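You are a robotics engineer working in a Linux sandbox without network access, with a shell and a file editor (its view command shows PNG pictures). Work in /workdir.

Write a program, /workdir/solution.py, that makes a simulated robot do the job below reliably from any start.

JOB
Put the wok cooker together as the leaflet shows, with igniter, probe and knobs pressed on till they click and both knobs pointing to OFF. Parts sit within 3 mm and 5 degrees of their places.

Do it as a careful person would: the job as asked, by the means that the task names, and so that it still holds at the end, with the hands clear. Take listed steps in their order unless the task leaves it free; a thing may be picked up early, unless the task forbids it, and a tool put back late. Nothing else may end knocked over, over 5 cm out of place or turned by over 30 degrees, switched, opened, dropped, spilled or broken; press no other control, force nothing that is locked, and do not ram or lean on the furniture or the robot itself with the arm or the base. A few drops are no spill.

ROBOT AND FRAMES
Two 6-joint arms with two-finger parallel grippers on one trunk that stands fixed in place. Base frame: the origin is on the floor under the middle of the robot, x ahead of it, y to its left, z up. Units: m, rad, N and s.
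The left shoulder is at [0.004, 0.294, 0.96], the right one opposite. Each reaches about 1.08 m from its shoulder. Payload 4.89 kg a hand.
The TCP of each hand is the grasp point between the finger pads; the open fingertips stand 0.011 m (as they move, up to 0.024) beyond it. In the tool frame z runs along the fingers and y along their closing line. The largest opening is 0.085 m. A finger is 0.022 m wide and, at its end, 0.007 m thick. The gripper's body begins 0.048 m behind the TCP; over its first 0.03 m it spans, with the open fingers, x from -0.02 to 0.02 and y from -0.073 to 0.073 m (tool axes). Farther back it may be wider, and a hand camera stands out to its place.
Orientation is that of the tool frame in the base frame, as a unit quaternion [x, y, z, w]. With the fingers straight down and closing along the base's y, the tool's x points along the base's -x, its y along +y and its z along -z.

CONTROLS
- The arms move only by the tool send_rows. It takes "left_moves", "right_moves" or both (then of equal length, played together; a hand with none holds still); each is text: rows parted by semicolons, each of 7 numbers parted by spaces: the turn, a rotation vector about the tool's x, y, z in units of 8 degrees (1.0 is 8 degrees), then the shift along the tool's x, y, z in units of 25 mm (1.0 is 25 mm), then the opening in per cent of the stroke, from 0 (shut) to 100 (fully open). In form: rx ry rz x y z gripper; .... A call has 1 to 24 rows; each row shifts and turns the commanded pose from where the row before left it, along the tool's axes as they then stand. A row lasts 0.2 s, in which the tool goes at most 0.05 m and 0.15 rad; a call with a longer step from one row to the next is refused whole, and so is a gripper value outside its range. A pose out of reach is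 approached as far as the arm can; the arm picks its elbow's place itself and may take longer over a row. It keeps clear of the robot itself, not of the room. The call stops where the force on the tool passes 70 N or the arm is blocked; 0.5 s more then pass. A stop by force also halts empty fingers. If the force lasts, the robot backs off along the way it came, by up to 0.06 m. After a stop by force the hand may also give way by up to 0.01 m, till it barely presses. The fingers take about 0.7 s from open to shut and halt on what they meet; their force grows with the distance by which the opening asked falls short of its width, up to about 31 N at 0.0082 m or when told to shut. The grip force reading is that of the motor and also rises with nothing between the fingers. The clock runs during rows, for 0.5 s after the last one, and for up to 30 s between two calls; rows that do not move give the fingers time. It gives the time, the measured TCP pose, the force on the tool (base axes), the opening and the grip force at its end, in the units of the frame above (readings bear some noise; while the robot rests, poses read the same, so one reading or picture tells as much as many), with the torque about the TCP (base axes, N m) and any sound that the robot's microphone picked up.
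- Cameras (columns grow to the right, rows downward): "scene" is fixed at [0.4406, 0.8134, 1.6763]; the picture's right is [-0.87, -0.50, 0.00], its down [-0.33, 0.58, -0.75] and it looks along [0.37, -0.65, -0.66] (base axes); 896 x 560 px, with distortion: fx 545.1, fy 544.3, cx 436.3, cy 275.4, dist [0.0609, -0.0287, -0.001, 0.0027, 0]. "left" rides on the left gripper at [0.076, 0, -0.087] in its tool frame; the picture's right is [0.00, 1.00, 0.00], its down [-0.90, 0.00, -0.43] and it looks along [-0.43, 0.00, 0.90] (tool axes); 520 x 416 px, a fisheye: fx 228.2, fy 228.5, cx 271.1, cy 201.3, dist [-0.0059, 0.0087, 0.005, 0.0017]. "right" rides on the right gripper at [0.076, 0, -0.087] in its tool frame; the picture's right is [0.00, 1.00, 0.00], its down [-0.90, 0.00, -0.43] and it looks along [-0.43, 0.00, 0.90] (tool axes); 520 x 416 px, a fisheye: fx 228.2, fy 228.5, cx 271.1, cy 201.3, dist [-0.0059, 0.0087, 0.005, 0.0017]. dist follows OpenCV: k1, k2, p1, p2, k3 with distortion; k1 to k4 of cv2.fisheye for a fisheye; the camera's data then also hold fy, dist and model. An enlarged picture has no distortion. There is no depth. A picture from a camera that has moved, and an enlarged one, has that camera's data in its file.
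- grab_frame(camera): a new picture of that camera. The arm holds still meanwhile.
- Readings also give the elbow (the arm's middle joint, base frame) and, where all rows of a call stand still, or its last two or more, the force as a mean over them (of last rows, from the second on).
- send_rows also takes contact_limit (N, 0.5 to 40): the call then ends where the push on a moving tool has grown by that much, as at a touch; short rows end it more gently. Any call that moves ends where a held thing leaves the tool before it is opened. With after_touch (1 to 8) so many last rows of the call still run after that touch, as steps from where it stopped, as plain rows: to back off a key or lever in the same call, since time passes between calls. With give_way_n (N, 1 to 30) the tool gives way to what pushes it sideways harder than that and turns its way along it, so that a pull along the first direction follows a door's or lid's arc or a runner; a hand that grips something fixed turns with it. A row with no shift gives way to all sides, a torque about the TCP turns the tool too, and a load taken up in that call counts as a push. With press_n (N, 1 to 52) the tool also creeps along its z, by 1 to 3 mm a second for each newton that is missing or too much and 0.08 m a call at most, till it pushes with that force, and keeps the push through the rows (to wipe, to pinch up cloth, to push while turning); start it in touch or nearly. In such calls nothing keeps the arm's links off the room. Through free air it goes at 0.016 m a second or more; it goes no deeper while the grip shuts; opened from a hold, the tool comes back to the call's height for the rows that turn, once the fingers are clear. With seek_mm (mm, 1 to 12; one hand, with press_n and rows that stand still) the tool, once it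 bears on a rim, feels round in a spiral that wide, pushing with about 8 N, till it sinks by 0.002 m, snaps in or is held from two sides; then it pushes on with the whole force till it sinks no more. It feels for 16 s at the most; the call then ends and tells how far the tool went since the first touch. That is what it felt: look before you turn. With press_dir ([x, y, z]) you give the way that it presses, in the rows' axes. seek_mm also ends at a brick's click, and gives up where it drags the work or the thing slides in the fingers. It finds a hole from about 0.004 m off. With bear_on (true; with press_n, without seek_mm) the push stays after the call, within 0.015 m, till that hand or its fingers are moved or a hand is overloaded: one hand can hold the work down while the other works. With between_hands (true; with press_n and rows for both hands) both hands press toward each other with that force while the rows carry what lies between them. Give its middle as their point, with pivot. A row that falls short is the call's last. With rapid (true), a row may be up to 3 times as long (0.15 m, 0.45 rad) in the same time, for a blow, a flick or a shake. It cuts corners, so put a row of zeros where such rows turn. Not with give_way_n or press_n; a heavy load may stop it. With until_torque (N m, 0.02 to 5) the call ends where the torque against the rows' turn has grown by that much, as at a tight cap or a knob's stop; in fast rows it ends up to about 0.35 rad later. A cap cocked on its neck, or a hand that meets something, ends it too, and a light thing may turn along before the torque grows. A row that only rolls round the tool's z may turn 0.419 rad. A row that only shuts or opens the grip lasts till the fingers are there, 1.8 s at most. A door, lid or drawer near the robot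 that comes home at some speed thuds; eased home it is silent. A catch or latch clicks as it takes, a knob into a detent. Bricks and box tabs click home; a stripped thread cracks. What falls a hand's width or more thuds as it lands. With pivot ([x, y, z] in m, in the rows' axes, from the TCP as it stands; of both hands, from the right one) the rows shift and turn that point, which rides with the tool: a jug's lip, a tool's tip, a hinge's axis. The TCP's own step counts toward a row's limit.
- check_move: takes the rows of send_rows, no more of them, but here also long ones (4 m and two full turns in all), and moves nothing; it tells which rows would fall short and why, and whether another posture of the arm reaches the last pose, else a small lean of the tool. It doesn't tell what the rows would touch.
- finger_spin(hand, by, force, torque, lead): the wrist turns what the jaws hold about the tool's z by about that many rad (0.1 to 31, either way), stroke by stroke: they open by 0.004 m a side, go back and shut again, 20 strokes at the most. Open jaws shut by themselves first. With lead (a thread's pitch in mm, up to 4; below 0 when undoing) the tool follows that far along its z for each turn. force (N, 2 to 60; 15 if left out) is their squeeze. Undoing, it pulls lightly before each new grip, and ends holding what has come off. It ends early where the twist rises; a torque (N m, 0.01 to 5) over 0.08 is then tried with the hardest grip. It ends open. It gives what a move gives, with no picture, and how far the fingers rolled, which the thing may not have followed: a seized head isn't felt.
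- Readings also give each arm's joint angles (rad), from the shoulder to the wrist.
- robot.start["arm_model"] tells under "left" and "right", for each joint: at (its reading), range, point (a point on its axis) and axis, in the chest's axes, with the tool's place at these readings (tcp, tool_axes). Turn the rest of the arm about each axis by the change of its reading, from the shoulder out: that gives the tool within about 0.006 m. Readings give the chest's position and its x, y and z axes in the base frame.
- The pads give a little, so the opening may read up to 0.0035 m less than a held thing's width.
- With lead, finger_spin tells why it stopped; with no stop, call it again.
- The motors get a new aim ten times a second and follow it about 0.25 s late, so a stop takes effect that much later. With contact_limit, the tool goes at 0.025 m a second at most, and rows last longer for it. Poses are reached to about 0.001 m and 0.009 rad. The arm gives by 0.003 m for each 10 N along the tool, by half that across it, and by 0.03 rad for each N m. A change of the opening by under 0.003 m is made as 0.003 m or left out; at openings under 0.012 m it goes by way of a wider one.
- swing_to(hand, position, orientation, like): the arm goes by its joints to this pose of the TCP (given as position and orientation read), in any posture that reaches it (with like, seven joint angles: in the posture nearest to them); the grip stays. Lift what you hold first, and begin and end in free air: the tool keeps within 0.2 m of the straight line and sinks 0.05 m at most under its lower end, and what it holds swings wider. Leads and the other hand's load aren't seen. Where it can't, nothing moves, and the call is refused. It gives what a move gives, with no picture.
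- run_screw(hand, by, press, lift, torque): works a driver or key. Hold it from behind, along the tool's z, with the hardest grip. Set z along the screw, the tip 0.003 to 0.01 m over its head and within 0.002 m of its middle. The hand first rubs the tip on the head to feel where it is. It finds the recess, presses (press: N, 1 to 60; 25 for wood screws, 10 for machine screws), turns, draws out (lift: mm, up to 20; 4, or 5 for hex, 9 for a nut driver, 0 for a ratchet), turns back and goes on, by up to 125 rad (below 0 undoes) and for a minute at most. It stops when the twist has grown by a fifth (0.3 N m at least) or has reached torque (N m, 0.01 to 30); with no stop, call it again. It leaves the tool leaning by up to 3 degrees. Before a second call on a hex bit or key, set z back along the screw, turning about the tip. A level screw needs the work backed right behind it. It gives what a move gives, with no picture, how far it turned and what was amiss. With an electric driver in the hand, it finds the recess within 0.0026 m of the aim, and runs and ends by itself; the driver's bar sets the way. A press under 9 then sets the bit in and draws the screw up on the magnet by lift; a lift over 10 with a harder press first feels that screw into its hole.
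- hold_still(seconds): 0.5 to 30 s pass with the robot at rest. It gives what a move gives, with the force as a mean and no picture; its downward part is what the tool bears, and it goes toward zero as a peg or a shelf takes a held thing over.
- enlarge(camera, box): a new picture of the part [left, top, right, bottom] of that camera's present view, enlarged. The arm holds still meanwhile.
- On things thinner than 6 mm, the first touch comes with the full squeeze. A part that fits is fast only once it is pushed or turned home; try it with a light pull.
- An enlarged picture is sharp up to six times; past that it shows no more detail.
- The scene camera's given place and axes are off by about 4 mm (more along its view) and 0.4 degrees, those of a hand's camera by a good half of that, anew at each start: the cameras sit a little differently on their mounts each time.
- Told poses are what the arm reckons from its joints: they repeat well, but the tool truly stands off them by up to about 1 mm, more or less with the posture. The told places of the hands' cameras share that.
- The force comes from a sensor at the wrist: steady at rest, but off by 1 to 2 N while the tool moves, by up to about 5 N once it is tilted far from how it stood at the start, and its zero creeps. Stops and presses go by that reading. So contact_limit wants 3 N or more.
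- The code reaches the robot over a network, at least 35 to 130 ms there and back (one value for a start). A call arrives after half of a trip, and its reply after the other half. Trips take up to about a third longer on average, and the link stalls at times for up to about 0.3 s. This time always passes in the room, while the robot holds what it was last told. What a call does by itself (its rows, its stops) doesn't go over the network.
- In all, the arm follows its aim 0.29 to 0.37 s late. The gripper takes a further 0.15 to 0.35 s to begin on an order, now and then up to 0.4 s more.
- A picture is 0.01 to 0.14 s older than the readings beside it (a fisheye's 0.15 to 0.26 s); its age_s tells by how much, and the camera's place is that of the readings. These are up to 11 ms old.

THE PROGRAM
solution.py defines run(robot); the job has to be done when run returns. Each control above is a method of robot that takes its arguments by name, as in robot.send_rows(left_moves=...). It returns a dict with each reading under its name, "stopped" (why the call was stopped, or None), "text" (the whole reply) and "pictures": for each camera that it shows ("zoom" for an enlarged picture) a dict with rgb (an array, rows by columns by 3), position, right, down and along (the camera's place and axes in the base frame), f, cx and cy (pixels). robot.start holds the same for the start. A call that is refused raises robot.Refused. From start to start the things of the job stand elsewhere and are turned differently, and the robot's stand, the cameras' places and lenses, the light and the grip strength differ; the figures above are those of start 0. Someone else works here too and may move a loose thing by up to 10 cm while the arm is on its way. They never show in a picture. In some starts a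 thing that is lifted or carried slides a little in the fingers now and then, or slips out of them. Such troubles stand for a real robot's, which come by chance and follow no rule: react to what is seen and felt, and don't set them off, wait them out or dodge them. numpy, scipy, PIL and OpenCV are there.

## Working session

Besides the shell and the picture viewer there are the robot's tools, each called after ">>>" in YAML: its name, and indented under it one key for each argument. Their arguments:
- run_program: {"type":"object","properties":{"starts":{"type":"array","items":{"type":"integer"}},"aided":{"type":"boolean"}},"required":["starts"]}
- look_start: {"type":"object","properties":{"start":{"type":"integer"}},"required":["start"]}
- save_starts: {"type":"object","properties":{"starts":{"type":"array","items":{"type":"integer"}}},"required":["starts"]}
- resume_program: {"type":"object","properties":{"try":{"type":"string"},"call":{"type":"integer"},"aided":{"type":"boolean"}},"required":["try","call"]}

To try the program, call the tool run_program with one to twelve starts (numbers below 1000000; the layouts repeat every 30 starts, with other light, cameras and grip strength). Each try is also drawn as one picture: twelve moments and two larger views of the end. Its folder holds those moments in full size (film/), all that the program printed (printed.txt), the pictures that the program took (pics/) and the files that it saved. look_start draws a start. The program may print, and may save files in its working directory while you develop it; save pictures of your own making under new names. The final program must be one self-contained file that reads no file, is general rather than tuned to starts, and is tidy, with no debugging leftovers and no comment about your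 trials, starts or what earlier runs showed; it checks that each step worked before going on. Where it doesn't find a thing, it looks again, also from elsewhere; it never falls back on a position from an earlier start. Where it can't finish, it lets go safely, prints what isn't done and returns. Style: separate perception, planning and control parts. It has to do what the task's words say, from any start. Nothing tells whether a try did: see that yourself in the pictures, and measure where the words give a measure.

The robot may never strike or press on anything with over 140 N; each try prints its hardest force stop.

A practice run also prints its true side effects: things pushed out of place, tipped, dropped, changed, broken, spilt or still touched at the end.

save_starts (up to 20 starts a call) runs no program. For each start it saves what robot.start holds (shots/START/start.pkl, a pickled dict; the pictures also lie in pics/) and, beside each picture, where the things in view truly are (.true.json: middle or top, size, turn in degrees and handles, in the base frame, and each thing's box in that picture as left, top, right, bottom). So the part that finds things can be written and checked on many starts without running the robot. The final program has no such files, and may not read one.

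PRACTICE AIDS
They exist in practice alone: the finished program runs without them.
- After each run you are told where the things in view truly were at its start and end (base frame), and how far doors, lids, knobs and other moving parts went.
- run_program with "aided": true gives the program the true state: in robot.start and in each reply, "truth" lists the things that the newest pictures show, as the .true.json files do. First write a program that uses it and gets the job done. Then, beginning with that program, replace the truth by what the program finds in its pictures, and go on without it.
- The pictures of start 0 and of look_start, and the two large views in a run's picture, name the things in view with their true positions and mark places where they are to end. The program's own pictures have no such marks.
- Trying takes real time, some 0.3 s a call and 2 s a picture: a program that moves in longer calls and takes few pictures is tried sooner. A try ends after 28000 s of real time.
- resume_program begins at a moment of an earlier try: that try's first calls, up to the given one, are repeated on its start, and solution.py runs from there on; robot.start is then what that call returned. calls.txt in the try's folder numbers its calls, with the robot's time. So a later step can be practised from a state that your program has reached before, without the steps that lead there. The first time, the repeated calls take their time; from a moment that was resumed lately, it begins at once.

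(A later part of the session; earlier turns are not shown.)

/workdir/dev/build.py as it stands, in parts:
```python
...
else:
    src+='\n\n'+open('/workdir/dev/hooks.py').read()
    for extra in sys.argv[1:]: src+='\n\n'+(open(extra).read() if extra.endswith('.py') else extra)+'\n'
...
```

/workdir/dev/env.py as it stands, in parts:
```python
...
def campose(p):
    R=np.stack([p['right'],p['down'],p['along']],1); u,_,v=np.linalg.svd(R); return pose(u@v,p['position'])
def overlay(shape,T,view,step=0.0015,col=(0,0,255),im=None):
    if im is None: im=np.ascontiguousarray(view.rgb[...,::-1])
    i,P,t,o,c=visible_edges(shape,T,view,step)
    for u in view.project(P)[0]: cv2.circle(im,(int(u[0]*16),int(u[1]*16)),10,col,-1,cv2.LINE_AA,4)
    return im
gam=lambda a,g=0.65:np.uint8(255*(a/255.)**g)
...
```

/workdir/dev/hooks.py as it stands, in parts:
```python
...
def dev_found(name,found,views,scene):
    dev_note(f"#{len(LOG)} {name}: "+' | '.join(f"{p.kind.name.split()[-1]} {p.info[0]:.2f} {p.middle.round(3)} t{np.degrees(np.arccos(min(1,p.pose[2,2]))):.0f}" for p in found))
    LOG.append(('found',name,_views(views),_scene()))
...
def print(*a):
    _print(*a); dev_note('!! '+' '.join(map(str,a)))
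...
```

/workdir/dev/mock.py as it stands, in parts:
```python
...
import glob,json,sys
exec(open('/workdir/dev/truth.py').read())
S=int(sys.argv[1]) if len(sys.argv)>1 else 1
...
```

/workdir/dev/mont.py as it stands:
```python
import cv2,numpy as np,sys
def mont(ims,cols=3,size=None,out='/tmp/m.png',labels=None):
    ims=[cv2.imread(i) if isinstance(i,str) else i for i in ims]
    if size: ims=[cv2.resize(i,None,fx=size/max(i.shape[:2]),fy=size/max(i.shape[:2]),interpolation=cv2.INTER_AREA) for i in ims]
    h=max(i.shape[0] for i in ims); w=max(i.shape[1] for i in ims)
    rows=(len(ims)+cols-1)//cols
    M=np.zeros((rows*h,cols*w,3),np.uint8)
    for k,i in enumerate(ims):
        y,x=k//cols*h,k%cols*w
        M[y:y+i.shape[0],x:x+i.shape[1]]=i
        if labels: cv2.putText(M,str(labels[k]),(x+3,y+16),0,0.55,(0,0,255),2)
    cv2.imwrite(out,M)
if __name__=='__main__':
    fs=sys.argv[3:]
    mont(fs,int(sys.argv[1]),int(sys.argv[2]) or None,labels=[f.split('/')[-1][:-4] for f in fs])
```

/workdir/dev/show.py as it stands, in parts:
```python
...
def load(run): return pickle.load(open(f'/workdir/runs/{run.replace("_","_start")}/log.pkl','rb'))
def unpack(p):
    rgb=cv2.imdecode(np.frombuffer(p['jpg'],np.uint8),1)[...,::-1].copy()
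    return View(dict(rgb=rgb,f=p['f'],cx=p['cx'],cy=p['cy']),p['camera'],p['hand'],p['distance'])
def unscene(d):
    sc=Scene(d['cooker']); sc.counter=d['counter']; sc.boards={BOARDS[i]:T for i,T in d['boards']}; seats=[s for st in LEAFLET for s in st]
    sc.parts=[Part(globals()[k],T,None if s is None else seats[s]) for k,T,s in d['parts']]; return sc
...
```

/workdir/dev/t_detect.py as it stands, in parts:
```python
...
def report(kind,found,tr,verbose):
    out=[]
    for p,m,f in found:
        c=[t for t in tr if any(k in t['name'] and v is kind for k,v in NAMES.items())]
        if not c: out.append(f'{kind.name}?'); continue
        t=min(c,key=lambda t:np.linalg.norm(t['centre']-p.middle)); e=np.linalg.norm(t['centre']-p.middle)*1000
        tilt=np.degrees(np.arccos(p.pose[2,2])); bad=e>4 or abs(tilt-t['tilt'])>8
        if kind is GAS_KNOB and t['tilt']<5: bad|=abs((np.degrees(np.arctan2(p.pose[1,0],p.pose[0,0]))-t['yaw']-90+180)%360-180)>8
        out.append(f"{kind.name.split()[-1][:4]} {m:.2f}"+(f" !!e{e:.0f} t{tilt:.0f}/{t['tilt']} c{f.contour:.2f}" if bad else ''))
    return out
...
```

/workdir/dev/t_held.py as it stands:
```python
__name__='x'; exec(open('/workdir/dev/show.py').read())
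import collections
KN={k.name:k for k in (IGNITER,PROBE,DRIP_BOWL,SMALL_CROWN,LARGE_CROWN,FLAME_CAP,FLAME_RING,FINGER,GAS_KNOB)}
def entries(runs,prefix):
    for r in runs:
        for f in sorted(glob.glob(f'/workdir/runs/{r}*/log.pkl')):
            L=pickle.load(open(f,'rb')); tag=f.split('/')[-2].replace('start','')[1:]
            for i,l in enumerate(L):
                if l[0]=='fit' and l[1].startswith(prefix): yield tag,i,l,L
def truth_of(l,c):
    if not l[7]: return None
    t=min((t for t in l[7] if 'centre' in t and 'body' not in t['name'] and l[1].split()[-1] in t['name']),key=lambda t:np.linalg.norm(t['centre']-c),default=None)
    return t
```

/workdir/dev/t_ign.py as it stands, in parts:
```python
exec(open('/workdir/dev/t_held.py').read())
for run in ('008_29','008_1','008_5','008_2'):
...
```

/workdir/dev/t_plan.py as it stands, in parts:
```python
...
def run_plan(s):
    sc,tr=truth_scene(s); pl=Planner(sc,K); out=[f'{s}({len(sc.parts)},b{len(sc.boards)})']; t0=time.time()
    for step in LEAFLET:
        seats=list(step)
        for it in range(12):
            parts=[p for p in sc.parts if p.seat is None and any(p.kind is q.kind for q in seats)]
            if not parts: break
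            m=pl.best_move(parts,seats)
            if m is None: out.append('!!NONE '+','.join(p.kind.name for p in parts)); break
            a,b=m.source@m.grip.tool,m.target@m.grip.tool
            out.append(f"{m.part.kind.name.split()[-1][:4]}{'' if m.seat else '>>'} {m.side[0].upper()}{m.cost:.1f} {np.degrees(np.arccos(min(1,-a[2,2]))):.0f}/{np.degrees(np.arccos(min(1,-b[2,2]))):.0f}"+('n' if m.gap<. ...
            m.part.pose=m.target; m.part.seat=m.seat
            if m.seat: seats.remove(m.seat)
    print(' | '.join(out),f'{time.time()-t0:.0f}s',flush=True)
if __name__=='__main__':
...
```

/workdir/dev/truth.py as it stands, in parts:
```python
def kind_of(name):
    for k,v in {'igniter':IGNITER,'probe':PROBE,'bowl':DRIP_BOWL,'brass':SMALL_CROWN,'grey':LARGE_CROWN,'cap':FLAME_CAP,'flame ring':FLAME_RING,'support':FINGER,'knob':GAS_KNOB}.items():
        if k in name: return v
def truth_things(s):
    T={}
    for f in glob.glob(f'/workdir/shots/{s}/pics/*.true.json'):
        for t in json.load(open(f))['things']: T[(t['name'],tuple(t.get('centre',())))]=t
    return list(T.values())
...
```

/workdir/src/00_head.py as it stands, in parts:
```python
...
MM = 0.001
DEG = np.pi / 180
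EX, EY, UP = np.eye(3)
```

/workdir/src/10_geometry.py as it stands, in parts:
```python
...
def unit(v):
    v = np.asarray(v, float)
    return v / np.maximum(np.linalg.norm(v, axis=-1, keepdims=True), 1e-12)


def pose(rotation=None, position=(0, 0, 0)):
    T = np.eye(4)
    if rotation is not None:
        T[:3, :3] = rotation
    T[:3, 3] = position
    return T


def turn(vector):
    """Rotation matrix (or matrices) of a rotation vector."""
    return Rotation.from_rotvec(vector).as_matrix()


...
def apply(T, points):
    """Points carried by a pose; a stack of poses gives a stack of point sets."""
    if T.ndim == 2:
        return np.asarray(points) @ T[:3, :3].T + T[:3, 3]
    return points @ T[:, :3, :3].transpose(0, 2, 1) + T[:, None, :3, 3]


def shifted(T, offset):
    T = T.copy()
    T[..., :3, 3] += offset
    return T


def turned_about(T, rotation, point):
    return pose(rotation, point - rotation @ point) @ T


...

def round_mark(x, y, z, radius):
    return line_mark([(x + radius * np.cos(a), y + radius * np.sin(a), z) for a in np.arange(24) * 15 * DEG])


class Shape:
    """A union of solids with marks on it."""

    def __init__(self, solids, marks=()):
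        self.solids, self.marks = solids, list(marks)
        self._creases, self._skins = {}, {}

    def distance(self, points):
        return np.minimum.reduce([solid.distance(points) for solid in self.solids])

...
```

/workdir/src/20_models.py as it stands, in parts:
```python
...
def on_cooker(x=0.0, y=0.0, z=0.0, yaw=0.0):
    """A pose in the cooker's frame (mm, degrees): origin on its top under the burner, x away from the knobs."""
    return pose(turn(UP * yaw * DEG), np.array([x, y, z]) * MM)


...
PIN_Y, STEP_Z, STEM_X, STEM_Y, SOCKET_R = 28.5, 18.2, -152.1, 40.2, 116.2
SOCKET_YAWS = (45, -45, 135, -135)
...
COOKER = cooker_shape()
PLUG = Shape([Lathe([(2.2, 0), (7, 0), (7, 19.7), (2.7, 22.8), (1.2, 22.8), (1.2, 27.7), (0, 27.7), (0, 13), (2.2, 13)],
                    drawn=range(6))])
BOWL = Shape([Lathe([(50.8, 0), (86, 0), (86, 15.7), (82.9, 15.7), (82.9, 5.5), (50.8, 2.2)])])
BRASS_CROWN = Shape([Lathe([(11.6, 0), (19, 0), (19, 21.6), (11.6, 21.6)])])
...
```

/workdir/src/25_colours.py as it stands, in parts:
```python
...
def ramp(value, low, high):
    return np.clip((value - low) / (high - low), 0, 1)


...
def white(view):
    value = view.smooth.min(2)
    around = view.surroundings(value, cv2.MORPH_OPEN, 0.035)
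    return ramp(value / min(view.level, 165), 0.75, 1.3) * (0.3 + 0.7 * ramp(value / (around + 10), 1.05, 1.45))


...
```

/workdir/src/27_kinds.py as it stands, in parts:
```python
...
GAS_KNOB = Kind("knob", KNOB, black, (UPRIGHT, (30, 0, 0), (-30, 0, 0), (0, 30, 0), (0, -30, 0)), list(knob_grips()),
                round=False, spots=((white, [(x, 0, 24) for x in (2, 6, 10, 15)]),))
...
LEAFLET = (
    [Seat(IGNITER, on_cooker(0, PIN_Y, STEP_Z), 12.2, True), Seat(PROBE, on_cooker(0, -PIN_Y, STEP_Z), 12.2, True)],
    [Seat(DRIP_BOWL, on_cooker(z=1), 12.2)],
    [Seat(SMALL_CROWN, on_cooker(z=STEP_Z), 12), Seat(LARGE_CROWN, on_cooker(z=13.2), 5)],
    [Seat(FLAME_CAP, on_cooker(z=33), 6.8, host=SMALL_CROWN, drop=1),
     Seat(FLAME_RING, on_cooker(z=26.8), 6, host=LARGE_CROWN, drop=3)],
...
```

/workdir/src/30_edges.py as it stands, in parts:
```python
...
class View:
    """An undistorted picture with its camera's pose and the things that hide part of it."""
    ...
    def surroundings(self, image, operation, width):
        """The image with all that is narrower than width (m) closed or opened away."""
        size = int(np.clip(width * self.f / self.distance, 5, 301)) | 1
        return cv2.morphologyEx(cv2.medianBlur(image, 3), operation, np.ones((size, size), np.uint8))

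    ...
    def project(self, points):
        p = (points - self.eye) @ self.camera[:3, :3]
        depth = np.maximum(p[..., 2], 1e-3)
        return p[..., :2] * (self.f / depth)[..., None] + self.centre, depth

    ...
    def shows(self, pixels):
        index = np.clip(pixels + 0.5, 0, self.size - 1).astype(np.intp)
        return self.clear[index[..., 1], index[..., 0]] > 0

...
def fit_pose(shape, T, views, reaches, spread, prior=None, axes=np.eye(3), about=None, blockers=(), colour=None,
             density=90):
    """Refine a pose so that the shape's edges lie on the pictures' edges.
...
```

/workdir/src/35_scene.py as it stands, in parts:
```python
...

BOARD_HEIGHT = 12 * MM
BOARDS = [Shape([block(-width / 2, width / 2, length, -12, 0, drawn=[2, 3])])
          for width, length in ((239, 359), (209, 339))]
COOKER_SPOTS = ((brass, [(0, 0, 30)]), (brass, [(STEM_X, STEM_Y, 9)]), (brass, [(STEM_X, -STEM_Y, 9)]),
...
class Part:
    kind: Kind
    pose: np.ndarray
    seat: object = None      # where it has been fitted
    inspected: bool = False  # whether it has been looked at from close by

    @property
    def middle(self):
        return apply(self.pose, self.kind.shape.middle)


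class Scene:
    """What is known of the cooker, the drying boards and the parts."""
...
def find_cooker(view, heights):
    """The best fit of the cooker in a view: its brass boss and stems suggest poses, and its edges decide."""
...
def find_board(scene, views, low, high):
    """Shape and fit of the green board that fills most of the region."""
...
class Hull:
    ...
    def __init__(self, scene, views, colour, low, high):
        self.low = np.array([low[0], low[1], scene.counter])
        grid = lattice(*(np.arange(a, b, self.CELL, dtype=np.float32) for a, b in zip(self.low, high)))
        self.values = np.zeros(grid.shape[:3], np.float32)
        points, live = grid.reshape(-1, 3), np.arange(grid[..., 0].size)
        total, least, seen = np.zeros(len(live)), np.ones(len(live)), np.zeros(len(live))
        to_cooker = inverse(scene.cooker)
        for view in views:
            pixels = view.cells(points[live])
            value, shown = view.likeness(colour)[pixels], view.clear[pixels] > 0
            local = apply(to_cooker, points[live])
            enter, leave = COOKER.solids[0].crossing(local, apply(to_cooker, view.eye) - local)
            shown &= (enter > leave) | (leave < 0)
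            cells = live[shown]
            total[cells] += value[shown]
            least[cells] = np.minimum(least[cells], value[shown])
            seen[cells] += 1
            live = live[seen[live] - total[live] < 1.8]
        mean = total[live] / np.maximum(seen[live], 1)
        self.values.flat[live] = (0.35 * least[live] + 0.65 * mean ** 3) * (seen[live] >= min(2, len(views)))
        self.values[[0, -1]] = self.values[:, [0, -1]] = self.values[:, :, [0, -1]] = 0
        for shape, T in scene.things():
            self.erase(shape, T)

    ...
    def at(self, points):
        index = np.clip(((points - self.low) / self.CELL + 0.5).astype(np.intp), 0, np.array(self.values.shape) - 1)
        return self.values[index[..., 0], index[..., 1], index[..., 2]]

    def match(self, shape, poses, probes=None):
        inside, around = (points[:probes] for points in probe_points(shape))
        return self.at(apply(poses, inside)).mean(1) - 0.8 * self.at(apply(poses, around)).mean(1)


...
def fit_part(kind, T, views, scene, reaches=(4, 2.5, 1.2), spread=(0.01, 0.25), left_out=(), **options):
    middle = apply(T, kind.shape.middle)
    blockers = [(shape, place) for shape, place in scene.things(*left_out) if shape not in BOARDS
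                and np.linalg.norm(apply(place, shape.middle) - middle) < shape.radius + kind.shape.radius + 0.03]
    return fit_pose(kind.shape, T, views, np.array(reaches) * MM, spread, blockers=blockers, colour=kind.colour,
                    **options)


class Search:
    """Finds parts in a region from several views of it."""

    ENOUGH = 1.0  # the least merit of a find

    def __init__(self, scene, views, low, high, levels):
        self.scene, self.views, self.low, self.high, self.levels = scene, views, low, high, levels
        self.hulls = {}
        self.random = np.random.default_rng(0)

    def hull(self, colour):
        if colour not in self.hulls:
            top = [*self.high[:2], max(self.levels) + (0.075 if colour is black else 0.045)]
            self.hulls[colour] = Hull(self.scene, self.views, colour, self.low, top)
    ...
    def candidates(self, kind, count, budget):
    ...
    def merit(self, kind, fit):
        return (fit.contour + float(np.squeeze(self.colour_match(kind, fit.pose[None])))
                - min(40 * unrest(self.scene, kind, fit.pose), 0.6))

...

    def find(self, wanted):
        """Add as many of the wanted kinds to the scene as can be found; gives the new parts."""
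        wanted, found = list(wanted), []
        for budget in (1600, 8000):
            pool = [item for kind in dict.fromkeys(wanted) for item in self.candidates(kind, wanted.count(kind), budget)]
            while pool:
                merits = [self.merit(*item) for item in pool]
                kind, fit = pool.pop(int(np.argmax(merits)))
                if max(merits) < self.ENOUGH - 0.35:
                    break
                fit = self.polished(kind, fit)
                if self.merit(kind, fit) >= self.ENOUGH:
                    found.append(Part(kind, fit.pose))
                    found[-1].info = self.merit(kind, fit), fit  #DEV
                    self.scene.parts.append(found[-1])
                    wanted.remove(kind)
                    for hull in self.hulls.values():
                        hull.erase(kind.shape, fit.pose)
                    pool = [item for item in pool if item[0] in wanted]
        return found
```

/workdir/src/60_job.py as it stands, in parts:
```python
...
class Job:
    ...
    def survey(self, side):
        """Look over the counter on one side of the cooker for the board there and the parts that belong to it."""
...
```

```bash
cd /workdir; cat > dev/t_survey.py <<'E'
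"""t_survey.py side(s) [tag ...]: redo the logged surveys; compares with truth"""
exec(open('/workdir/dev/t_held.py').read()); exec(open('/workdir/dev/truth.py').read())
def cases(sides,tags):
    for s in SURVEY:
        if tags and f'007_{s}' not in tags and '007' not in tags: continue
        V,tr=survey(s); f=f'/tmp/ck{s}.pkl'
        try: d=pickle.load(open(f,'rb'))
        except Exception:
            f1=find_cooker(V[0],(.94,.96,.98)); f2=fit_pose(COOKER,f1.pose,[V[0],V[2]],(.006,.003,.002,.001),(0.02,(0.002,0.002,0.1))); sc=Scene(f2.pose); c=sc.middle; b=[]
            for idx,y0,y1 in(([3,4,5],.1,.58),([6,7,8,9],-.62,-.1)):
                sh,bf=find_board(sc,[V[i] for i in idx],c+[-.28,y0,0],c+[.2,y1,0]); b.append((BOARDS.index(sh),bf.pose))
            d=dict(cooker=sc.cooker,counter=sc.counter,boards=b,parts=[]); pickle.dump(d,open(f,'wb'))
        for side,idx in(('left',[3,4,5]),('right',[6,7,8,9])):
            if side in sides: yield f'007_{s}',side,[V[i] for i in idx],unscene(d),s
    for f in sorted(glob.glob('/workdir/runs/*/log.pkl')):
        tag=f.split('/')[-2].replace('start','')
        if tag<'008' or tags and tag not in tags and tag[:3] not in tags: continue
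        for l in pickle.load(open(f,'rb')):
            if l[0]=='found' and l[1] in sides:
                sc=unscene(l[3]); sc.parts=[]; yield tag,l[1],[unpack(p) for p in l[2]],sc,int(tag[4:])%30
def judge(p,tr):
    c=[t for t in tr if kind_of(t['name']) is p.kind]
    if not c: return '?'
    t=min(c,key=lambda t:np.linalg.norm(t['centre']-p.middle)); e=np.linalg.norm(t['centre']-p.middle)*1000
    tilt=np.degrees(np.arccos(min(1,p.pose[2,2]))); bad=e>4 or abs(tilt-t['tilt'])>8
    if p.kind is GAS_KNOB and t['tilt']<5: bad|=abs((np.degrees(np.arctan2(p.pose[1,0],p.pose[0,0]))-t['yaw']-90+180)%360-180)>8
    return f" !!e{e:.0f} t{tilt:.0f}/{t['tilt']}" if bad else ''
if __name__=='x' and 'survey' in sys.argv[0]:
    for tag,side,vs,sc,s in cases(sys.argv[1].split(','),sys.argv[2:]):
        t0=time.time(); sign=1 if side=='left' else -1; corners=sc.middle+np.array([(-0.28,0.1*sign,0),(0.2,0.62*sign,0)])
        wanted=Job.BOARD_LOADS[side=='right']; S=Search(sc,vs,corners.min(0),corners.max(0),(sc.counter,sc.counter+BOARD_HEIGHT))
        F=S.find(wanted,0.7); tr=truth_things(s); left=list(wanted)
        for p in F: left.remove(p.kind)
        print(tag,' | '.join(f"{p.kind.name.split()[-1][:4]} {p.merit:.2f}{judge(p,tr)}" for p in F),*[f'!!MISSING {k.name}' for k in left],f'{time.time()-t0:.0f}s',flush=True)
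E
python3 - <<'E'
import re
p='/workdir/src/35_scene.py'; s=open(p).read()
s=s.replace('''    seat: object = None      # where it has been fitted
    inspected: bool = False  # whether it has been looked at from close by
''','''    seat: object = None      # where it has been fitted
    merit: float = 0.0       # how well it matched the pictures in which it was found
    inspected: bool = False  # whether it has been looked at from close by where it now is
''')
s=s.replace('''    ENOUGH = 1.0  # the least merit of a find

''','')
s=s.replace('''    def find(self, wanted):
        """Add as many of the wanted kinds to the scene as can be found; gives the new parts."""''','''    def find(self, wanted, enough):
        """Add as many of the wanted kinds to the scene as can be found with enough merit; gives the new parts."""''')
s=s.replace('''        for budget in (1600, 8000):
            pool = [item for kind in dict.fromkeys(wanted) for item in self.candidates(kind, wanted.count(kind), budget)]
''','''        for budget, breadth, least in ((1600, 1, max(enough, SURE_MERIT)), (8000, 3, enough)):
            pool = [item for kind in dict.fromkeys(wanted)
                    for item in self.candidates(kind, wanted.count(kind) + breadth - 1, budget)]
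''')
s=s.replace("self.ENOUGH - 0.35","least - 0.35").replace('''                if self.merit(kind, fit) >= self.ENOUGH:
                    found.append(Part(kind, fit.pose))
                    found[-1].info = self.merit(kind, fit), fit  #DEV
''','''                merit = self.merit(kind, fit)
                if merit >= least:
                    found.append(Part(kind, fit.pose, merit=merit))
''')
s=s.replace("BOARD_HEIGHT = 12 * MM\n","BOARD_HEIGHT = 12 * MM\nSURE_MERIT = 1.05  # a find below this is looked at from close by before it is believed\n")
s=s.replace('''        return self.at(apply(poses, inside)).mean(1) - 0.8 * self.at(apply(poses, around)).mean(1)''','''        return self.at(apply(poses, inside)).mean(1) - self.solitude * self.at(apply(poses, around)).mean(1)''')
s=s.replace('''        self.low = np.array([low[0], low[1], scene.counter])
''','''        self.low = np.array([low[0], low[1], scene.counter])
        self.solitude = 2.0 if colour is white else 0.8  # much else is white, but those things are larger
''')
open(p,'w').write(s)
p='/workdir/src/25_colours.py'; s=open(p).read()
s=s.replace('''    around = view.surroundings(value, cv2.MORPH_OPEN, 0.035)
    return ramp(value / min(view.level, 165), 0.75, 1.3) * (0.3 + 0.7 * ramp(value / (around + 10), 1.05, 1.45))''','''    contrast = value / (view.surroundings(value, cv2.MORPH_OPEN, 0.035) + 10)
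    bright = value / min(view.level, 165) + 0.3 * ramp(contrast, 1.3, 1.7)
    return ramp(bright, 0.75, 1.3) * (0.3 + 0.7 * ramp(contrast, 1.05, 1.45))''')
open(p,'w').write(s)
p='/workdir/dev/hooks.py'; s=open(p).read()
s=s.replace("p.info[0]","p.merit"); open(p,'w').write(s)
E
(python3 dev/t_survey.py left 007 > /tmp/a.txt 2>&1 &) ; python3 dev/t_survey.py left 008; python3 dev/t_survey.py right 008;  sleep 20; cat /tmp/a.txt
```

```text
008_1 crow 1.33 | crow 1.17 | prob 1.10 | bowl 1.09 | igni 1.05 !!e7 t130/90 9s
008_2 crow 1.44 | igni 1.25 | prob 1.17 | crow 1.19 | bowl 1.07 6s
008_29 prob 1.34 | crow 1.13 | crow 1.15 | bowl 1.11 | igni 1.07 9s
008_5 prob 1.52 | crow 1.40 | igni 1.35 | crow 1.18 | bowl 1.14 11s
008_1 knob 1.66 | knob 1.55 | fing 1.49 | fing 1.47 | cap 1.29 | fing 1.27 | fing 1.25 | ring 1.16 9s
008_2 knob 1.69 | knob 1.68 | fing 1.67 | fing 1.59 | cap 1.55 | fing 1.52 | fing 1.50 | ring 1.22 7s
008_29 knob 1.69 | fing 1.59 | knob 1.56 | fing 1.53 | fing 1.53 | cap 1.42 | fing 1.39 | ring 1.08 7s
008_5 knob 1.77 | fing 1.60 | fing 1.60 | fing 1.56 | knob 1.53 | fing 1.43 | ring 1.29 | cap 0.97 !!e3 t14/38 10s
007_4 crow 1.50 | prob 1.43 | igni 1.47 | bowl 1.22 | crow 1.21 6s
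007_5 prob 1.69 | igni 1.61 | crow 1.56 | crow 1.21 | bowl 1.16 5s
007_6 crow 1.62 | prob 1.60 | igni 1.32 | bowl 1.18 | crow 1.13 9s
007_7 igni 1.53 | crow 1.53 | prob 1.51 | crow 1.18 | bowl 1.12 11s
007_10 crow 1.47 | prob 1.40 | igni 1.23 | bowl 1.13 | crow 1.11 6s
007_11 igni 1.69 | prob 1.25 !!e7 t90/90 | crow 1.30 | bowl 1.15 | crow 1.13 4s
007_13 igni 1.69 | prob 1.55 | crow 1.47 | crow 1.17 | bowl 1.13 4s
007_14 prob 1.45 | crow 1.37 | igni 1.40 | crow 1.12 | bowl 1.06 5s
007_17 crow 1.49 | prob 1.34 | crow 1.24 | igni 1.29 | bowl 1.17 6s
007_20 igni 1.57 | prob 1.39 | crow 1.38 | crow 1.25 | bowl 1.13 4s
007_25 prob 1.62 | igni 1.55 | crow 1.49 | crow 1.24 | bowl 1.17 3s
007_27 crow 1.58 | prob 1.54 | igni 1.32 | bowl 1.12 | crow 1.11 2s
```

```bash
cd /workdir; python3 - <<'E'
p='/workdir/src/20_models.py'; s=open(p).read()
s=s.replace('''def round_mark(x, y, z, radius):''','XX') if False else s
s=s.replace('''                    drawn=range(6))])
BOWL''','''                    drawn=range(6))], girdle_mark(13, 7))
BOWL''')
open(p,'w').write(s)
p='/workdir/src/10_geometry.py'; s=open(p).read()
s=s.replace('''class Shape:
    """A union''','''def girdle_mark(z, radius):
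    """A line round the side of a cylinder."""
    return [(a, b, unit((a + b) * [1, 1, 0])) for a, b, _ in round_mark(0, 0, z, radius)]


class Shape:
    """A union''')
open(p,'w').write(s)
E
cat > dev/t_dir.py <<'E'
exec(open('/workdir/dev/t_held.py').read())
ims=[]
for f in sorted(glob.glob('/workdir/runs/00[89]*/log.pkl')+glob.glob('/workdir/runs/01*/log.pkl')):
    L=pickle.load(open(f,'rb'))
    for i,l in enumerate(L):
        if l[0]=='found' and l[1]=='inspect':
            sc=unscene(l[3]); vs=[unpack(p) for p in l[2]]; p=sc.parts[-1]
            if p.kind.shape is not PLUG or len(vs)<2 or not vs[0].shows(vs[0].project(p.middle)[0]): continue
            sc.parts.remove(p); about=apply(p.pose,10*MM*UP); out=[]
            for T in (p.pose,turned_about(p.pose,turn(UP*np.pi),about)):
                fit=max((fit_part(p.kind,shifted(T,T[:3,2]*d*MM),vs,sc,(2.5,1.5,.8),(0.004,(1e-3,1e-3,.1)),density=140) for d in(-2,0,2)),key=lambda f:f.support+f.contour)
                out.append(f'c{fit.contour:.2f} s{fit.support:.2f}'); ims.append(overlay(PLUG,fit.pose,vs[1],.001)[160:360,160:360].copy())
            ims.append(vs[1].rgb[160:360,160:360,::-1].copy())
            print(f.split('/')[-2],i,p.kind.name,out)
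mont(ims[:24],6,200)
E
python3 dev/t_dir.py
```

```text
008_start1 19 flame probe ['c0.52 s0.47', 'c0.40 s0.34']
008_start2 19 igniter ['c0.49 s0.38', 'c0.54 s0.48']
008_start2 23 flame probe ['c0.63 s0.51', 'c0.42 s0.36']
008_start29 19 flame probe ['c0.55 s0.51', 'c0.43 s0.35']
008_start29 28 flame probe ['c0.53 s0.49', 'c0.41 s0.34']
008_start29 148 flame probe ['c0.24 s0.22', 'c0.25 s0.24']
008_start5 19 flame probe ['c0.75 s0.61', 'c0.59 s0.45']
```

View /tmp/m.png

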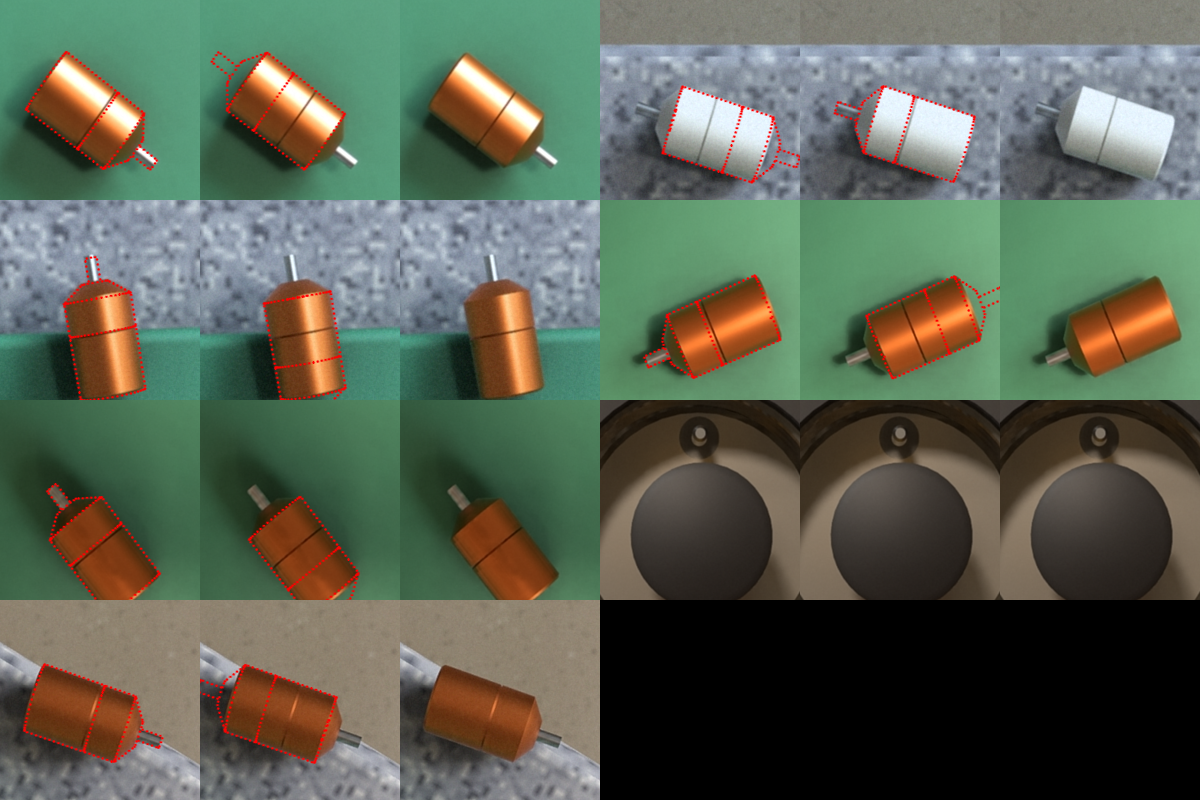

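```bash
cd /workdir; grep -E "support|assembly|lowered|sought" runs/008_start1/log.txt | awk '/== support/{f=1} f' | cut -c1-170 | head -44; cat dev/joint.py | head -70
```

```text
[318] == support finger right cost 0.1 tilt 0/0 gap 7 grip 12
[325] #157 pick support finger: c0.47 s0.46 n193 at [ 0.7236 -0.3125  0.9437] moved [0.3 0.2 0.7] turned [ 0.1 -0.  -0.4] | t finger [0.4 0.5 0.3] t0
[338] #163 held support finger: c0.45 s0.43 n114 at [0.6642 0.0674 1.0241] moved [-0.2 -0.   0.5] turned [ 1.4 -0.7  0.2] | t finger [-0.2  0.6 -0.1] t0
[338] #164 assembly: c0.47 s0.51 n206 at [0.7026 0.1345 0.946 ] moved [-0.4  0.3  0.7] turned [0.1 0.1 0.1] | ker body [12.4  0.5 -1. ] t0
[342] lowered: left 7.7 off [0.5 0.2]
[360] sought: off [ 2.  -0.3  1.3]
[366] #170 after support finger: c0.32 s0.33 n181 at [0.6638 0.0683 0.9947] moved [-0.7  0.4  2.2] turned [-0.1 -0.1  0. ] | t finger [ 0.2  0.7 -0.7] t0
[366] == support finger left cost 0.1 tilt 13/13 gap 7 grip 15
[377] #174 pick support finger: c0.79 s0.74 n141 at [ 0.5674 -0.3074  0.9436] moved [ 1.4 -0.8  0.4] turned [-0.1 -0.1 -0.1] | t finger [-1.4  1.4  0.4] t0
[389] #180 held support finger: c0.61 s0.53 n70 at [0.7967 0.0682 1.0234] moved [-1.2  1.1  1.1] turned [2.9 2.1 0. ] | t finger [-0.7  0.8 -1.4] t1
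[389] #181 assembly: c0.56 s0.51 n523 at [0.7043 0.1334 0.946 ] moved [ 1.3 -0.7  0.7] turned [-0.  -0.1 -0. ] | ker body [10.7  1.6 -1. ] t0
[393] lowered: left 8.3 off [ 0.1 -0.4]
[411] sought: off [ 1.1 -3.5  6.7]
[416] #187 after support finger: c0.32 s0.30 n146 at [0.7988 0.0675 0.9948] moved [-0.4  0.9  2. ] turned [-2.  -2.3 -1.9] | t finger [ 0.2 -0.5 -1.8] t13
[416] == support finger left cost 0.2 tilt 12/12 gap 7 grip 15
[420] #189 pick support finger: c0.64 s0.61 n143 at [ 0.6785 -0.2048  0.9437] moved [0.8 0.6 0.4] turned [ 0.1 -0.2 -0.1] | t finger [-0.5 -0.2  0.3] t0
[432] #195 held support finger: c0.61 s0.55 n68 at [0.797  0.1996 1.0242] moved [-0.8 -0.8  1.6] turned [-3.   3.4 -0. ] | t finger [ 1.   0.4 -2.2] t0
[432] #196 assembly: c0.62 s0.50 n531 at [0.7025 0.1352 0.9468] moved [-0.5  1.   1.4] turned [ 0.  -0.1  0.1] | ker body [12.5 -0.2 -1.8] t0
[436] lowered: left 7.5 off [-0.4  0.5]
[442] sought: off [-2.1 -1.8  1.6]
[447] #202 after support finger: c0.39 s0.38 n136 at [0.7971 0.2023 0.9942] moved [-0.5  0.7  0.6] turned [ 0.1  0.2 -0. ] | t finger [-0.1 -0.3 -0.2] t0
[447] == support finger left cost 0.5 tilt 25/25 gap 7 grip 16
[451] #204 pick support finger: c0.56 s0.54 n173 at [ 0.6441 -0.2935  0.9434] moved [-0.8 -0.1  0.1] turned [-0.1 -0.  -0. ] | t finger [0.9 0.5 0.6] t0
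[466] #211 held support finger: c0.30 s0.28 n98 at [0.664  0.2019 1.0214] moved [-1.6  1.9  0.5] turned [ 3.3  2.8 -0.3] | t finger [ 1.  -1.9  0.6] t1
[466] #212 assembly: c0.68 s0.68 n51 at [0.7027 0.1336 0.9455] moved [-0.4 -0.6  0.2] turned [-0.   0.  -0.1] | ker body [12.3  1.4 -0.5] t0
[470] lowered: left 10.8 off [-0.4  0.4]
[487] sought: off [-0.7  2.5  8.7]
[493] #218 after support finger: c0.13 s0.12 n173 at [0.6645 0.2019 0.9951] moved [-0.3  1.5  3. ] turned [1.2 1.7 1.4] | t finger [-0.5  1.1  7.9] t13
[519] #232 assembly: c0.44 s0.48 n83 at [0.7033 0.1355 0.9458] moved [0.3 1.3 0.5] turned [-0.1  0.   0.2] | ker body [11.7 -0.5 -0.8] t0
[522] lowered: left 10.3 off [ 0.1 -0.2]
[540] sought: off [ 1.6 -0.5 -0.5]
[565] #247 assembly: c0.37 s0.45 n87 at [0.7039 0.1329 0.9456] moved [ 0.9 -1.3  0.2] turned [ 0.  -0.  -0.4] | ker body [11.1  2.1 -0.6] t0
[568] lowered: left 11.3 off [-0.4  0. ]
[575] sought: off [-1.7  0.7  0.6]
[593] #261 assembly: c0.41 s0.48 n88 at [0.7039 0.1329 0.9456] moved [ 0.9 -1.3  0.2] turned [ 0.  -0.  -0.4] | ker body [11.1  2.1 -0.6] t0
[597] lowered: left 11.4 off [-0.2  0.2]
[601] sought: off [-0.9  0.4  0.3]
[619] #275 assembly: c0.35 s0.43 n90 at [0.704  0.133  0.9456] moved [ 0.9 -1.1  0.2] turned [ 0.  -0.  -0.4] | ker body [11.   2.  -0.6] t0
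[623] lowered: left 11.7 off [0.1 0.6]
[626] sought: off [-0.5  0.5 -1.2]
[643] #289 assembly: c0.38 s0.46 n87 at [0.7039 0.1329 0.9455] moved [ 0.8 -1.3  0.2] turned [ 0.  -0.  -0.4] | ker body [11.1  2.1 -0.5] t0
[647] lowered: left 11.3 off [-0.8  0.1]
[654] sought: off [-1.3  0.8  0.6]
[672] #303 assembly: c0.39 s0.45 n88 at [0.7043 0.1326 0.9452] moved [ 1.3 -1.5 -0.1] turned [ 0.  -0.1 -0.4] | ker body [10.7  2.4 -0.2] t0
"""joint fit of dims + poses + shared hand-eye"""
exec(open('/workdir/dev/dims.py').read())
def at(x,y,yaw=0,z=0): return pose(turn([0,0,yaw*DEG]),[x*MM,y*MM,z*MM])
def jointfit(objs,L,reaches,sd=1.5,hesd=(0.003,0.006),viewsd=(0.0004,0.001),free_from=2,he0=None,step0=0.00173):
    # objs: dict(fn,par,fixed,T,idx,psd)
    idxs=sorted({i for o in objs for i in o['idx']})
    off=12; 
    for o in objs: o['names']=[k for k in o['par'] if k not in o['fixed']]; o['p0']=np.array([o['par'][k] for k in o['names']],float); o['off']=off; off+=6+len(o['names']); o['T0']=o['T'].copy()
    voff={i:off+6*k for k,i in enumerate(idxs)}; N=off+6*len(idxs)
    he=np.zeros(12) if he0 is None else he0.copy(); ve={i:np.zeros(6) for i in idxs}
    views={i:View(L[i]['pic'],campose(L[i]['pic'])) for i in idxs}
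    def setcams():
        for i,v in views.items():
            h=he[:6] if L[i]['side']=='left' else he[6:]; h=h+ve[i]
            v.camera=campose(L[i]['pic'])@pose(turn(h[3:]),h[:3])
    for it,reach in enumerate(reaches):
        setcams(); rows=[]; sds=np.zeros(N); pri=np.zeros(N)
        sds[:12]=np.tile(np.repeat(hesd,3),2); pri[:12]=-he
        for i in idxs: sds[voff[i]:voff[i]+6]=np.repeat(viewsd,3); pri[voff[i]:voff[i]+6]=-ve[i]
        for o in objs:
            par=o['par']; T=o['T']; a=o['off']; n=len(o['names']); step=o.get('step',step0)
            shape=o['fn'](**par); sh2=[o['fn'](**{**par,k:par[k]+1e-4}) for k in o['names']]
            sds[a:a+6]=o['psd']; sds[a+6:a+6+n]=o.get('sd',sd) if it>=free_from else 0.01
            pri[a:a+3]=o['T0'][:3,3]-T[:3,3]; pri[a+3:a+6]=turn_vector(o['T0'][:3,:3]@T[:3,:3].T); pri[a+6:a+6+n]=o['p0']-[par[k] for k in o['names']]
            for i in o['idx']:
                v=views[i]; tr=trace_edges(shape,T,v,step,reach)
                if tr is None: continue
                J=np.zeros((len(tr.index),N)); J[:,a:a+3]=tr.gain; J[:,a+3:a+6]=np.cross(tr.points-T[:3,3],tr.gain)
                eye=apply(inverse(T),v.eye); P0=shape.edges(eye,step)[0]
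                for j,s in enumerate(sh2):
                    P=s.edges(eye,step)[0]
                    if P.shape==P0.shape: J[:,a+6+j]=np.sum(((P-P0)[tr.index]@T[:3,:3].T)*tr.gain,1)/1e-4
                C=np.hstack([-tr.gain@v.camera[:3,:3],-np.cross(tr.points-v.eye,tr.gain)@v.camera[:3,:3]])
                h=0 if L[i]['side']=='left' else 6
                J[:,h:h+6]=C; J[:,voff[i]:voff[i]+6]=C
                rows.append((J,tr.offsets,tr.strengths,tr.scale))
        J,of,s,sc=(np.concatenate(c) for c in zip(*rows))
        d=solve_traces(J,of,s,[np.maximum(reach*sc*a,0.6) for a in (.6,.6,.45,.35,.25,.2,.15,.15)],np.diag(sds**-2.),pri)
        he+=d[:12]
        for i in idxs: ve[i]+=d[voff[i]:voff[i]+6]
        for o in objs:
            a=o['off']; o['T']=shifted(turned_about(o['T'],turn(d[a+3:a+6]),o['T'][:3,3].copy()),d[a:a+3])
            for j,k in enumerate(o['names']): o['par'][k]+=d[a+6+j]
    setcams()
    return he,ve,views
def body(xb,xf,w,R1,h1,R2,h2,rb,hb,py,rp,hp,rpad,sr,sl,sw,sh,kx,ky,rk,hk,m0,m1,mw,c1,c2,cb):
    S=[block(xf,xb,w,-45,0,drawn=[2,3]),
       Lathe([(0,0),(R1,0),(R1,h1-c1),(R1-c1,h1),(R2,h1),(R2,h2-c2),(R2-c2,h2),(rb,h2),(rb,hb-cb),(rb-cb,hb),(0,hb)])]
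    M=[]
    for s in (-1,1):
        S.append(Lathe([(0,h2),(rp,h2),(rp,hp-.7),(rp-.7,hp),(0,hp)],at(0,s*py),drawn=[1,2]))
        S.append(Lathe([(0,0),(rk,0),(rk,hk-.9),(rk-.9,hk),(0,hk)],at(kx,s*ky),drawn=[1,2]))
        M+=round_mark(0,s*py,h2,rpad)+bar_mark(m0,m1,s*ky,mw,0.2)
    for a in (45,135,225,315): S.append(block(sr-sl/2,sr+sl/2,sw,0,sh,at(0,0,a)))
    return Shape(S,M)
def tube(ri,R,H): return Shape([Lathe([(ri,0),(R,0),(R,H),(ri,H)])])
def bowl(ri,R,H,t,zf,zi): return Shape([Lathe([(ri,0),(R,0),(R,H),(R-t,H),(R-t,zf),(ri,zi)])])
def plug(R,H,rc,Hc,rt,Ht,g,rh): return Shape([Lathe([(rh,0),(R,0),(R,g),(R,H),(rc,Hc),(rt,Hc),(rt,Ht),(0,Ht),(0,13),(2.3,13),(2.3,1.2)],drawn=[0,1,3,4,5,6])],round_mark(0,0,g,R)[:0])
def ring(ri,R,H,z0,Rs): return Shape([Lathe([(Rs,0),(R,0),(R,H),(ri,H),(ri,z0),(Rs,z0)],drawn=[1,2,3,4])])
def cap(rs,z0,R,z1,r2,H): return Shape([Lathe([(0,0),(rs,0),(rs,z0),(R,z0),(R,z1),(r2,H),(0,H)],drawn=[1,3,4])])
def knob(R,h,l,w,H,s0,s1,sw): return Shape([Lathe([(0,0),(R,0),(R,h),(0,h)]),block(-l,l,w,h,H)],bar_mark(s0,s1,0,sw,H))
def sup(fl,fw,fh,t,x0,x1,x2,z2,x3,z3,z4,x5,H,x6,z6):
    return Shape([block(-fl/2,fl/2,fw,0,fh),Prism([(x0,fh),(x1,fh),(x2,z2),(x3,z3),(x3,z4),(x5,H),(x6,z6)],t)])
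```

```bash
cd /workdir; cat > dev/t_sock.py <<'E'
exec(open('/workdir/dev/t_held.py').read())
ims=[]
for tag,i,l,L in entries(['008'],'assembly'):
    if L[i-1][1]!='held support finger': continue
    v=unpack(l[5][0]); held=L[i-1][3]; ck=l[3]
    seat=min(LEAFLET[4],key=lambda s:np.linalg.norm((ck@s.place)[:2,3]-held[:2,3])); c=v.project(apply(ck@seat.place,UP*.015))[0].astype(int)
    im=gam(v.rgb[...,::-1],.55).copy(); h=150; c=np.clip(c,h,520-h)
    im=cv2.resize(im[c[1]-h:c[1]+h,c[0]-h:c[0]+h],(300,300)); cv2.putText(im,f'{tag} {i}',(5,20),0,.6,(0,255,255),2); ims.append(im)
print(len(ims)); mont(ims[:16],4,300)
E
python3 dev/t_sock.py
```

```text
18
```

View /tmp/m.png

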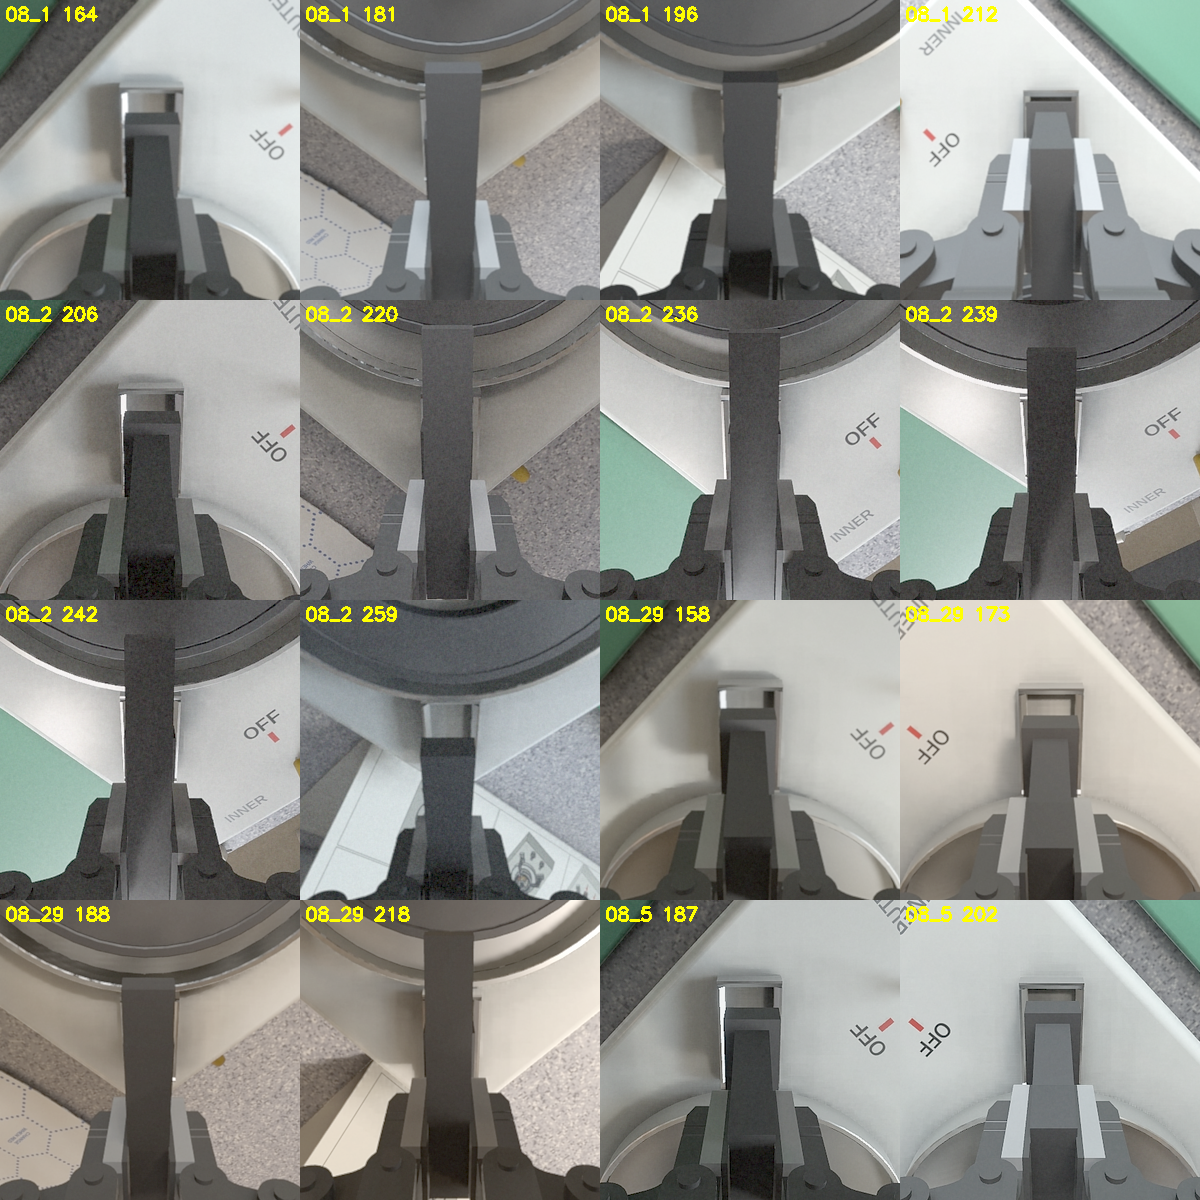

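```bash
cd /workdir; cat dev/fit_body.py; head -12 dev/dims.py; ls dev/*.pkl
```

```text
exec(open('/workdir/dev/dims.py').read())
L=pickle.load(open('/workdir/runs/005_start0/log.pkl','rb'))
def at(x,y,yaw=0): return pose(turn([0,0,yaw*DEG]),[x*MM,y*MM,0])
def body(xb,xf,w,R1,h1,R2,h2,rb,hb,py,rp,hp,rpad,sr,sl,sw,sh,kx,ky,rk,hk,m0,m1,mw,c1,c2,cb):
    S=[block(xf,xb,w,-45,0,drawn=[2,3]),
       Lathe([(0,0),(R1,0),(R1,h1-c1),(R1-c1,h1),(R2,h1),(R2,h2-c2),(R2-c2,h2),(rb,h2),(rb,hb-cb),(rb-cb,hb),(0,hb)])]
    M=[]
    for s in (-1,1):
        S.append(Lathe([(0,h2),(rp,h2),(rp,hp-.7),(rp-.7,hp),(0,hp)],at(0,s*py),drawn=[1,2]))
        S.append(Lathe([(0,0),(rk,0),(rk,hk-.9),(rk-.9,hk),(0,hk)],at(kx,s*ky),drawn=[1,2]))
        M+=round_mark(0,s*py,h2,rpad)+bar_mark(m0,m1,s*ky,mw,0.2)
    for a in (45,135,225,315): S.append(block(sr-sl/2,sr+sl/2,sw,0,sh,at(0,0,a)))
    return Shape(S,M)
par=dict(xb=115,xf=-185,w=250,R1=50,h1=12,R2=37,h2=18,rb=11,hb=30,py=28,rp=2,hp=31,rpad=6,sr=123,sl=48,sw=28,sh=12,kx=-152,ky=38,rk=3,hk=18,m0=-130,m1=-123,mw=3,c1=2,c2=2,cb=1.5)
views=[View(l['pic'],campose(l['pic'])) for l in L[:13]]
T=pose(turn([0,0,-0.9*DEG]),[0.868,0.038,0.96])
if __name__=='__main__':
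    sh=body(**par)
    mont([overlay(sh,T,views[i],0.003) for i in (0,1,4,5,6,9)],3,400)
"""fit model dimensions to close-ups"""
import sys,pickle; sys.path.insert(0,'/workdir/dev')
from mont import mont
for f in ('00_head','10_geometry','30_edges'): exec(open(f'/workdir/src/{f}.py').read())
def campose(p):
    R=np.stack([p['right'],p['down'],p['along']],1); u,_,v=np.linalg.svd(R); return pose(u@v,p['position'])
def overlay(shape,T,view,step=0.0015,col=(0,0,255),im=None):
    if im is None: im=view.rgb[...,::-1].copy()
    i,P,t,o,c=visible_edges(shape,T,view,step)
    for u in view.project(P)[0]: cv2.circle(im,(int(u[0]*16),int(u[1]*16)),10,col,-1,cv2.LINE_AA,4)
    return im
def fitdims(fn,par,fixed,T,views,reaches=(0.004,0.003,0.002,0.001,0.0007,0.0005,0.0005),step=0.00173,sd=1.5,pose_sd=(0.005,0.02),camsd=(0.0008,0.002),free_from=2):
dev/he_world.pkl
```

```bash
cd /workdir; cat > dev/t_sock2.py <<'E'
exec(open('/workdir/dev/env.py').read())
L=pickle.load(open('/workdir/runs/005_start0/log.pkl','rb'))
ims=[]
for i in (1,5,7,9,11):
    v=View(L[i]['pic'],campose(L[i]['pic'])); T=pose(turn([0,0,-0.9*DEG]),[0.862,0.038,0.96])
    f=fit_pose(COOKER,T,[v],np.array([8,5,3,2,1,.7])*MM,(0.01,0.02),density=500)
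    for yaw in SOCKET_YAWS:
        S=f.pose@on_cooker(yaw=yaw)@on_cooker(SOCKET_R); u,d=v.project(apply(S,UP*.005)); h=int(.036*v.f/d)
        if min(u)>h*.7 and max(u)<520-h*.7 and v.f/d>2200:
            M=np.float32([[200/h,0,200-u[0]*200/h],[0,200/h,200-u[1]*200/h]]); im=cv2.warpAffine(gam(v.rgb[...,::-1],.8),M,(400,400),flags=cv2.INTER_CUBIC)
            for (a,b,z) in((25.6,13.55,10.5),(23,11,10.5),(25.6,13.55,0)):
                P=v.project(apply(S,np.array([(a,b,z),(a,-b,z),(-a,-b,z),(-a,b,z)])*MM))[0]@M[:,:2].T+M[:,2]
                for p in P: cv2.circle(im,tuple(np.int32(p)),2,(0,0,255),-1)
            ims.append(im); print(i,yaw,round(f.support,2),round(v.f/d))
mont(ims[:6],3,400)
E
python3 dev/t_sock2.py
```

```text
7 135 0.53 6480
9 135 0.59 6451
11 135 0.74 6511
```

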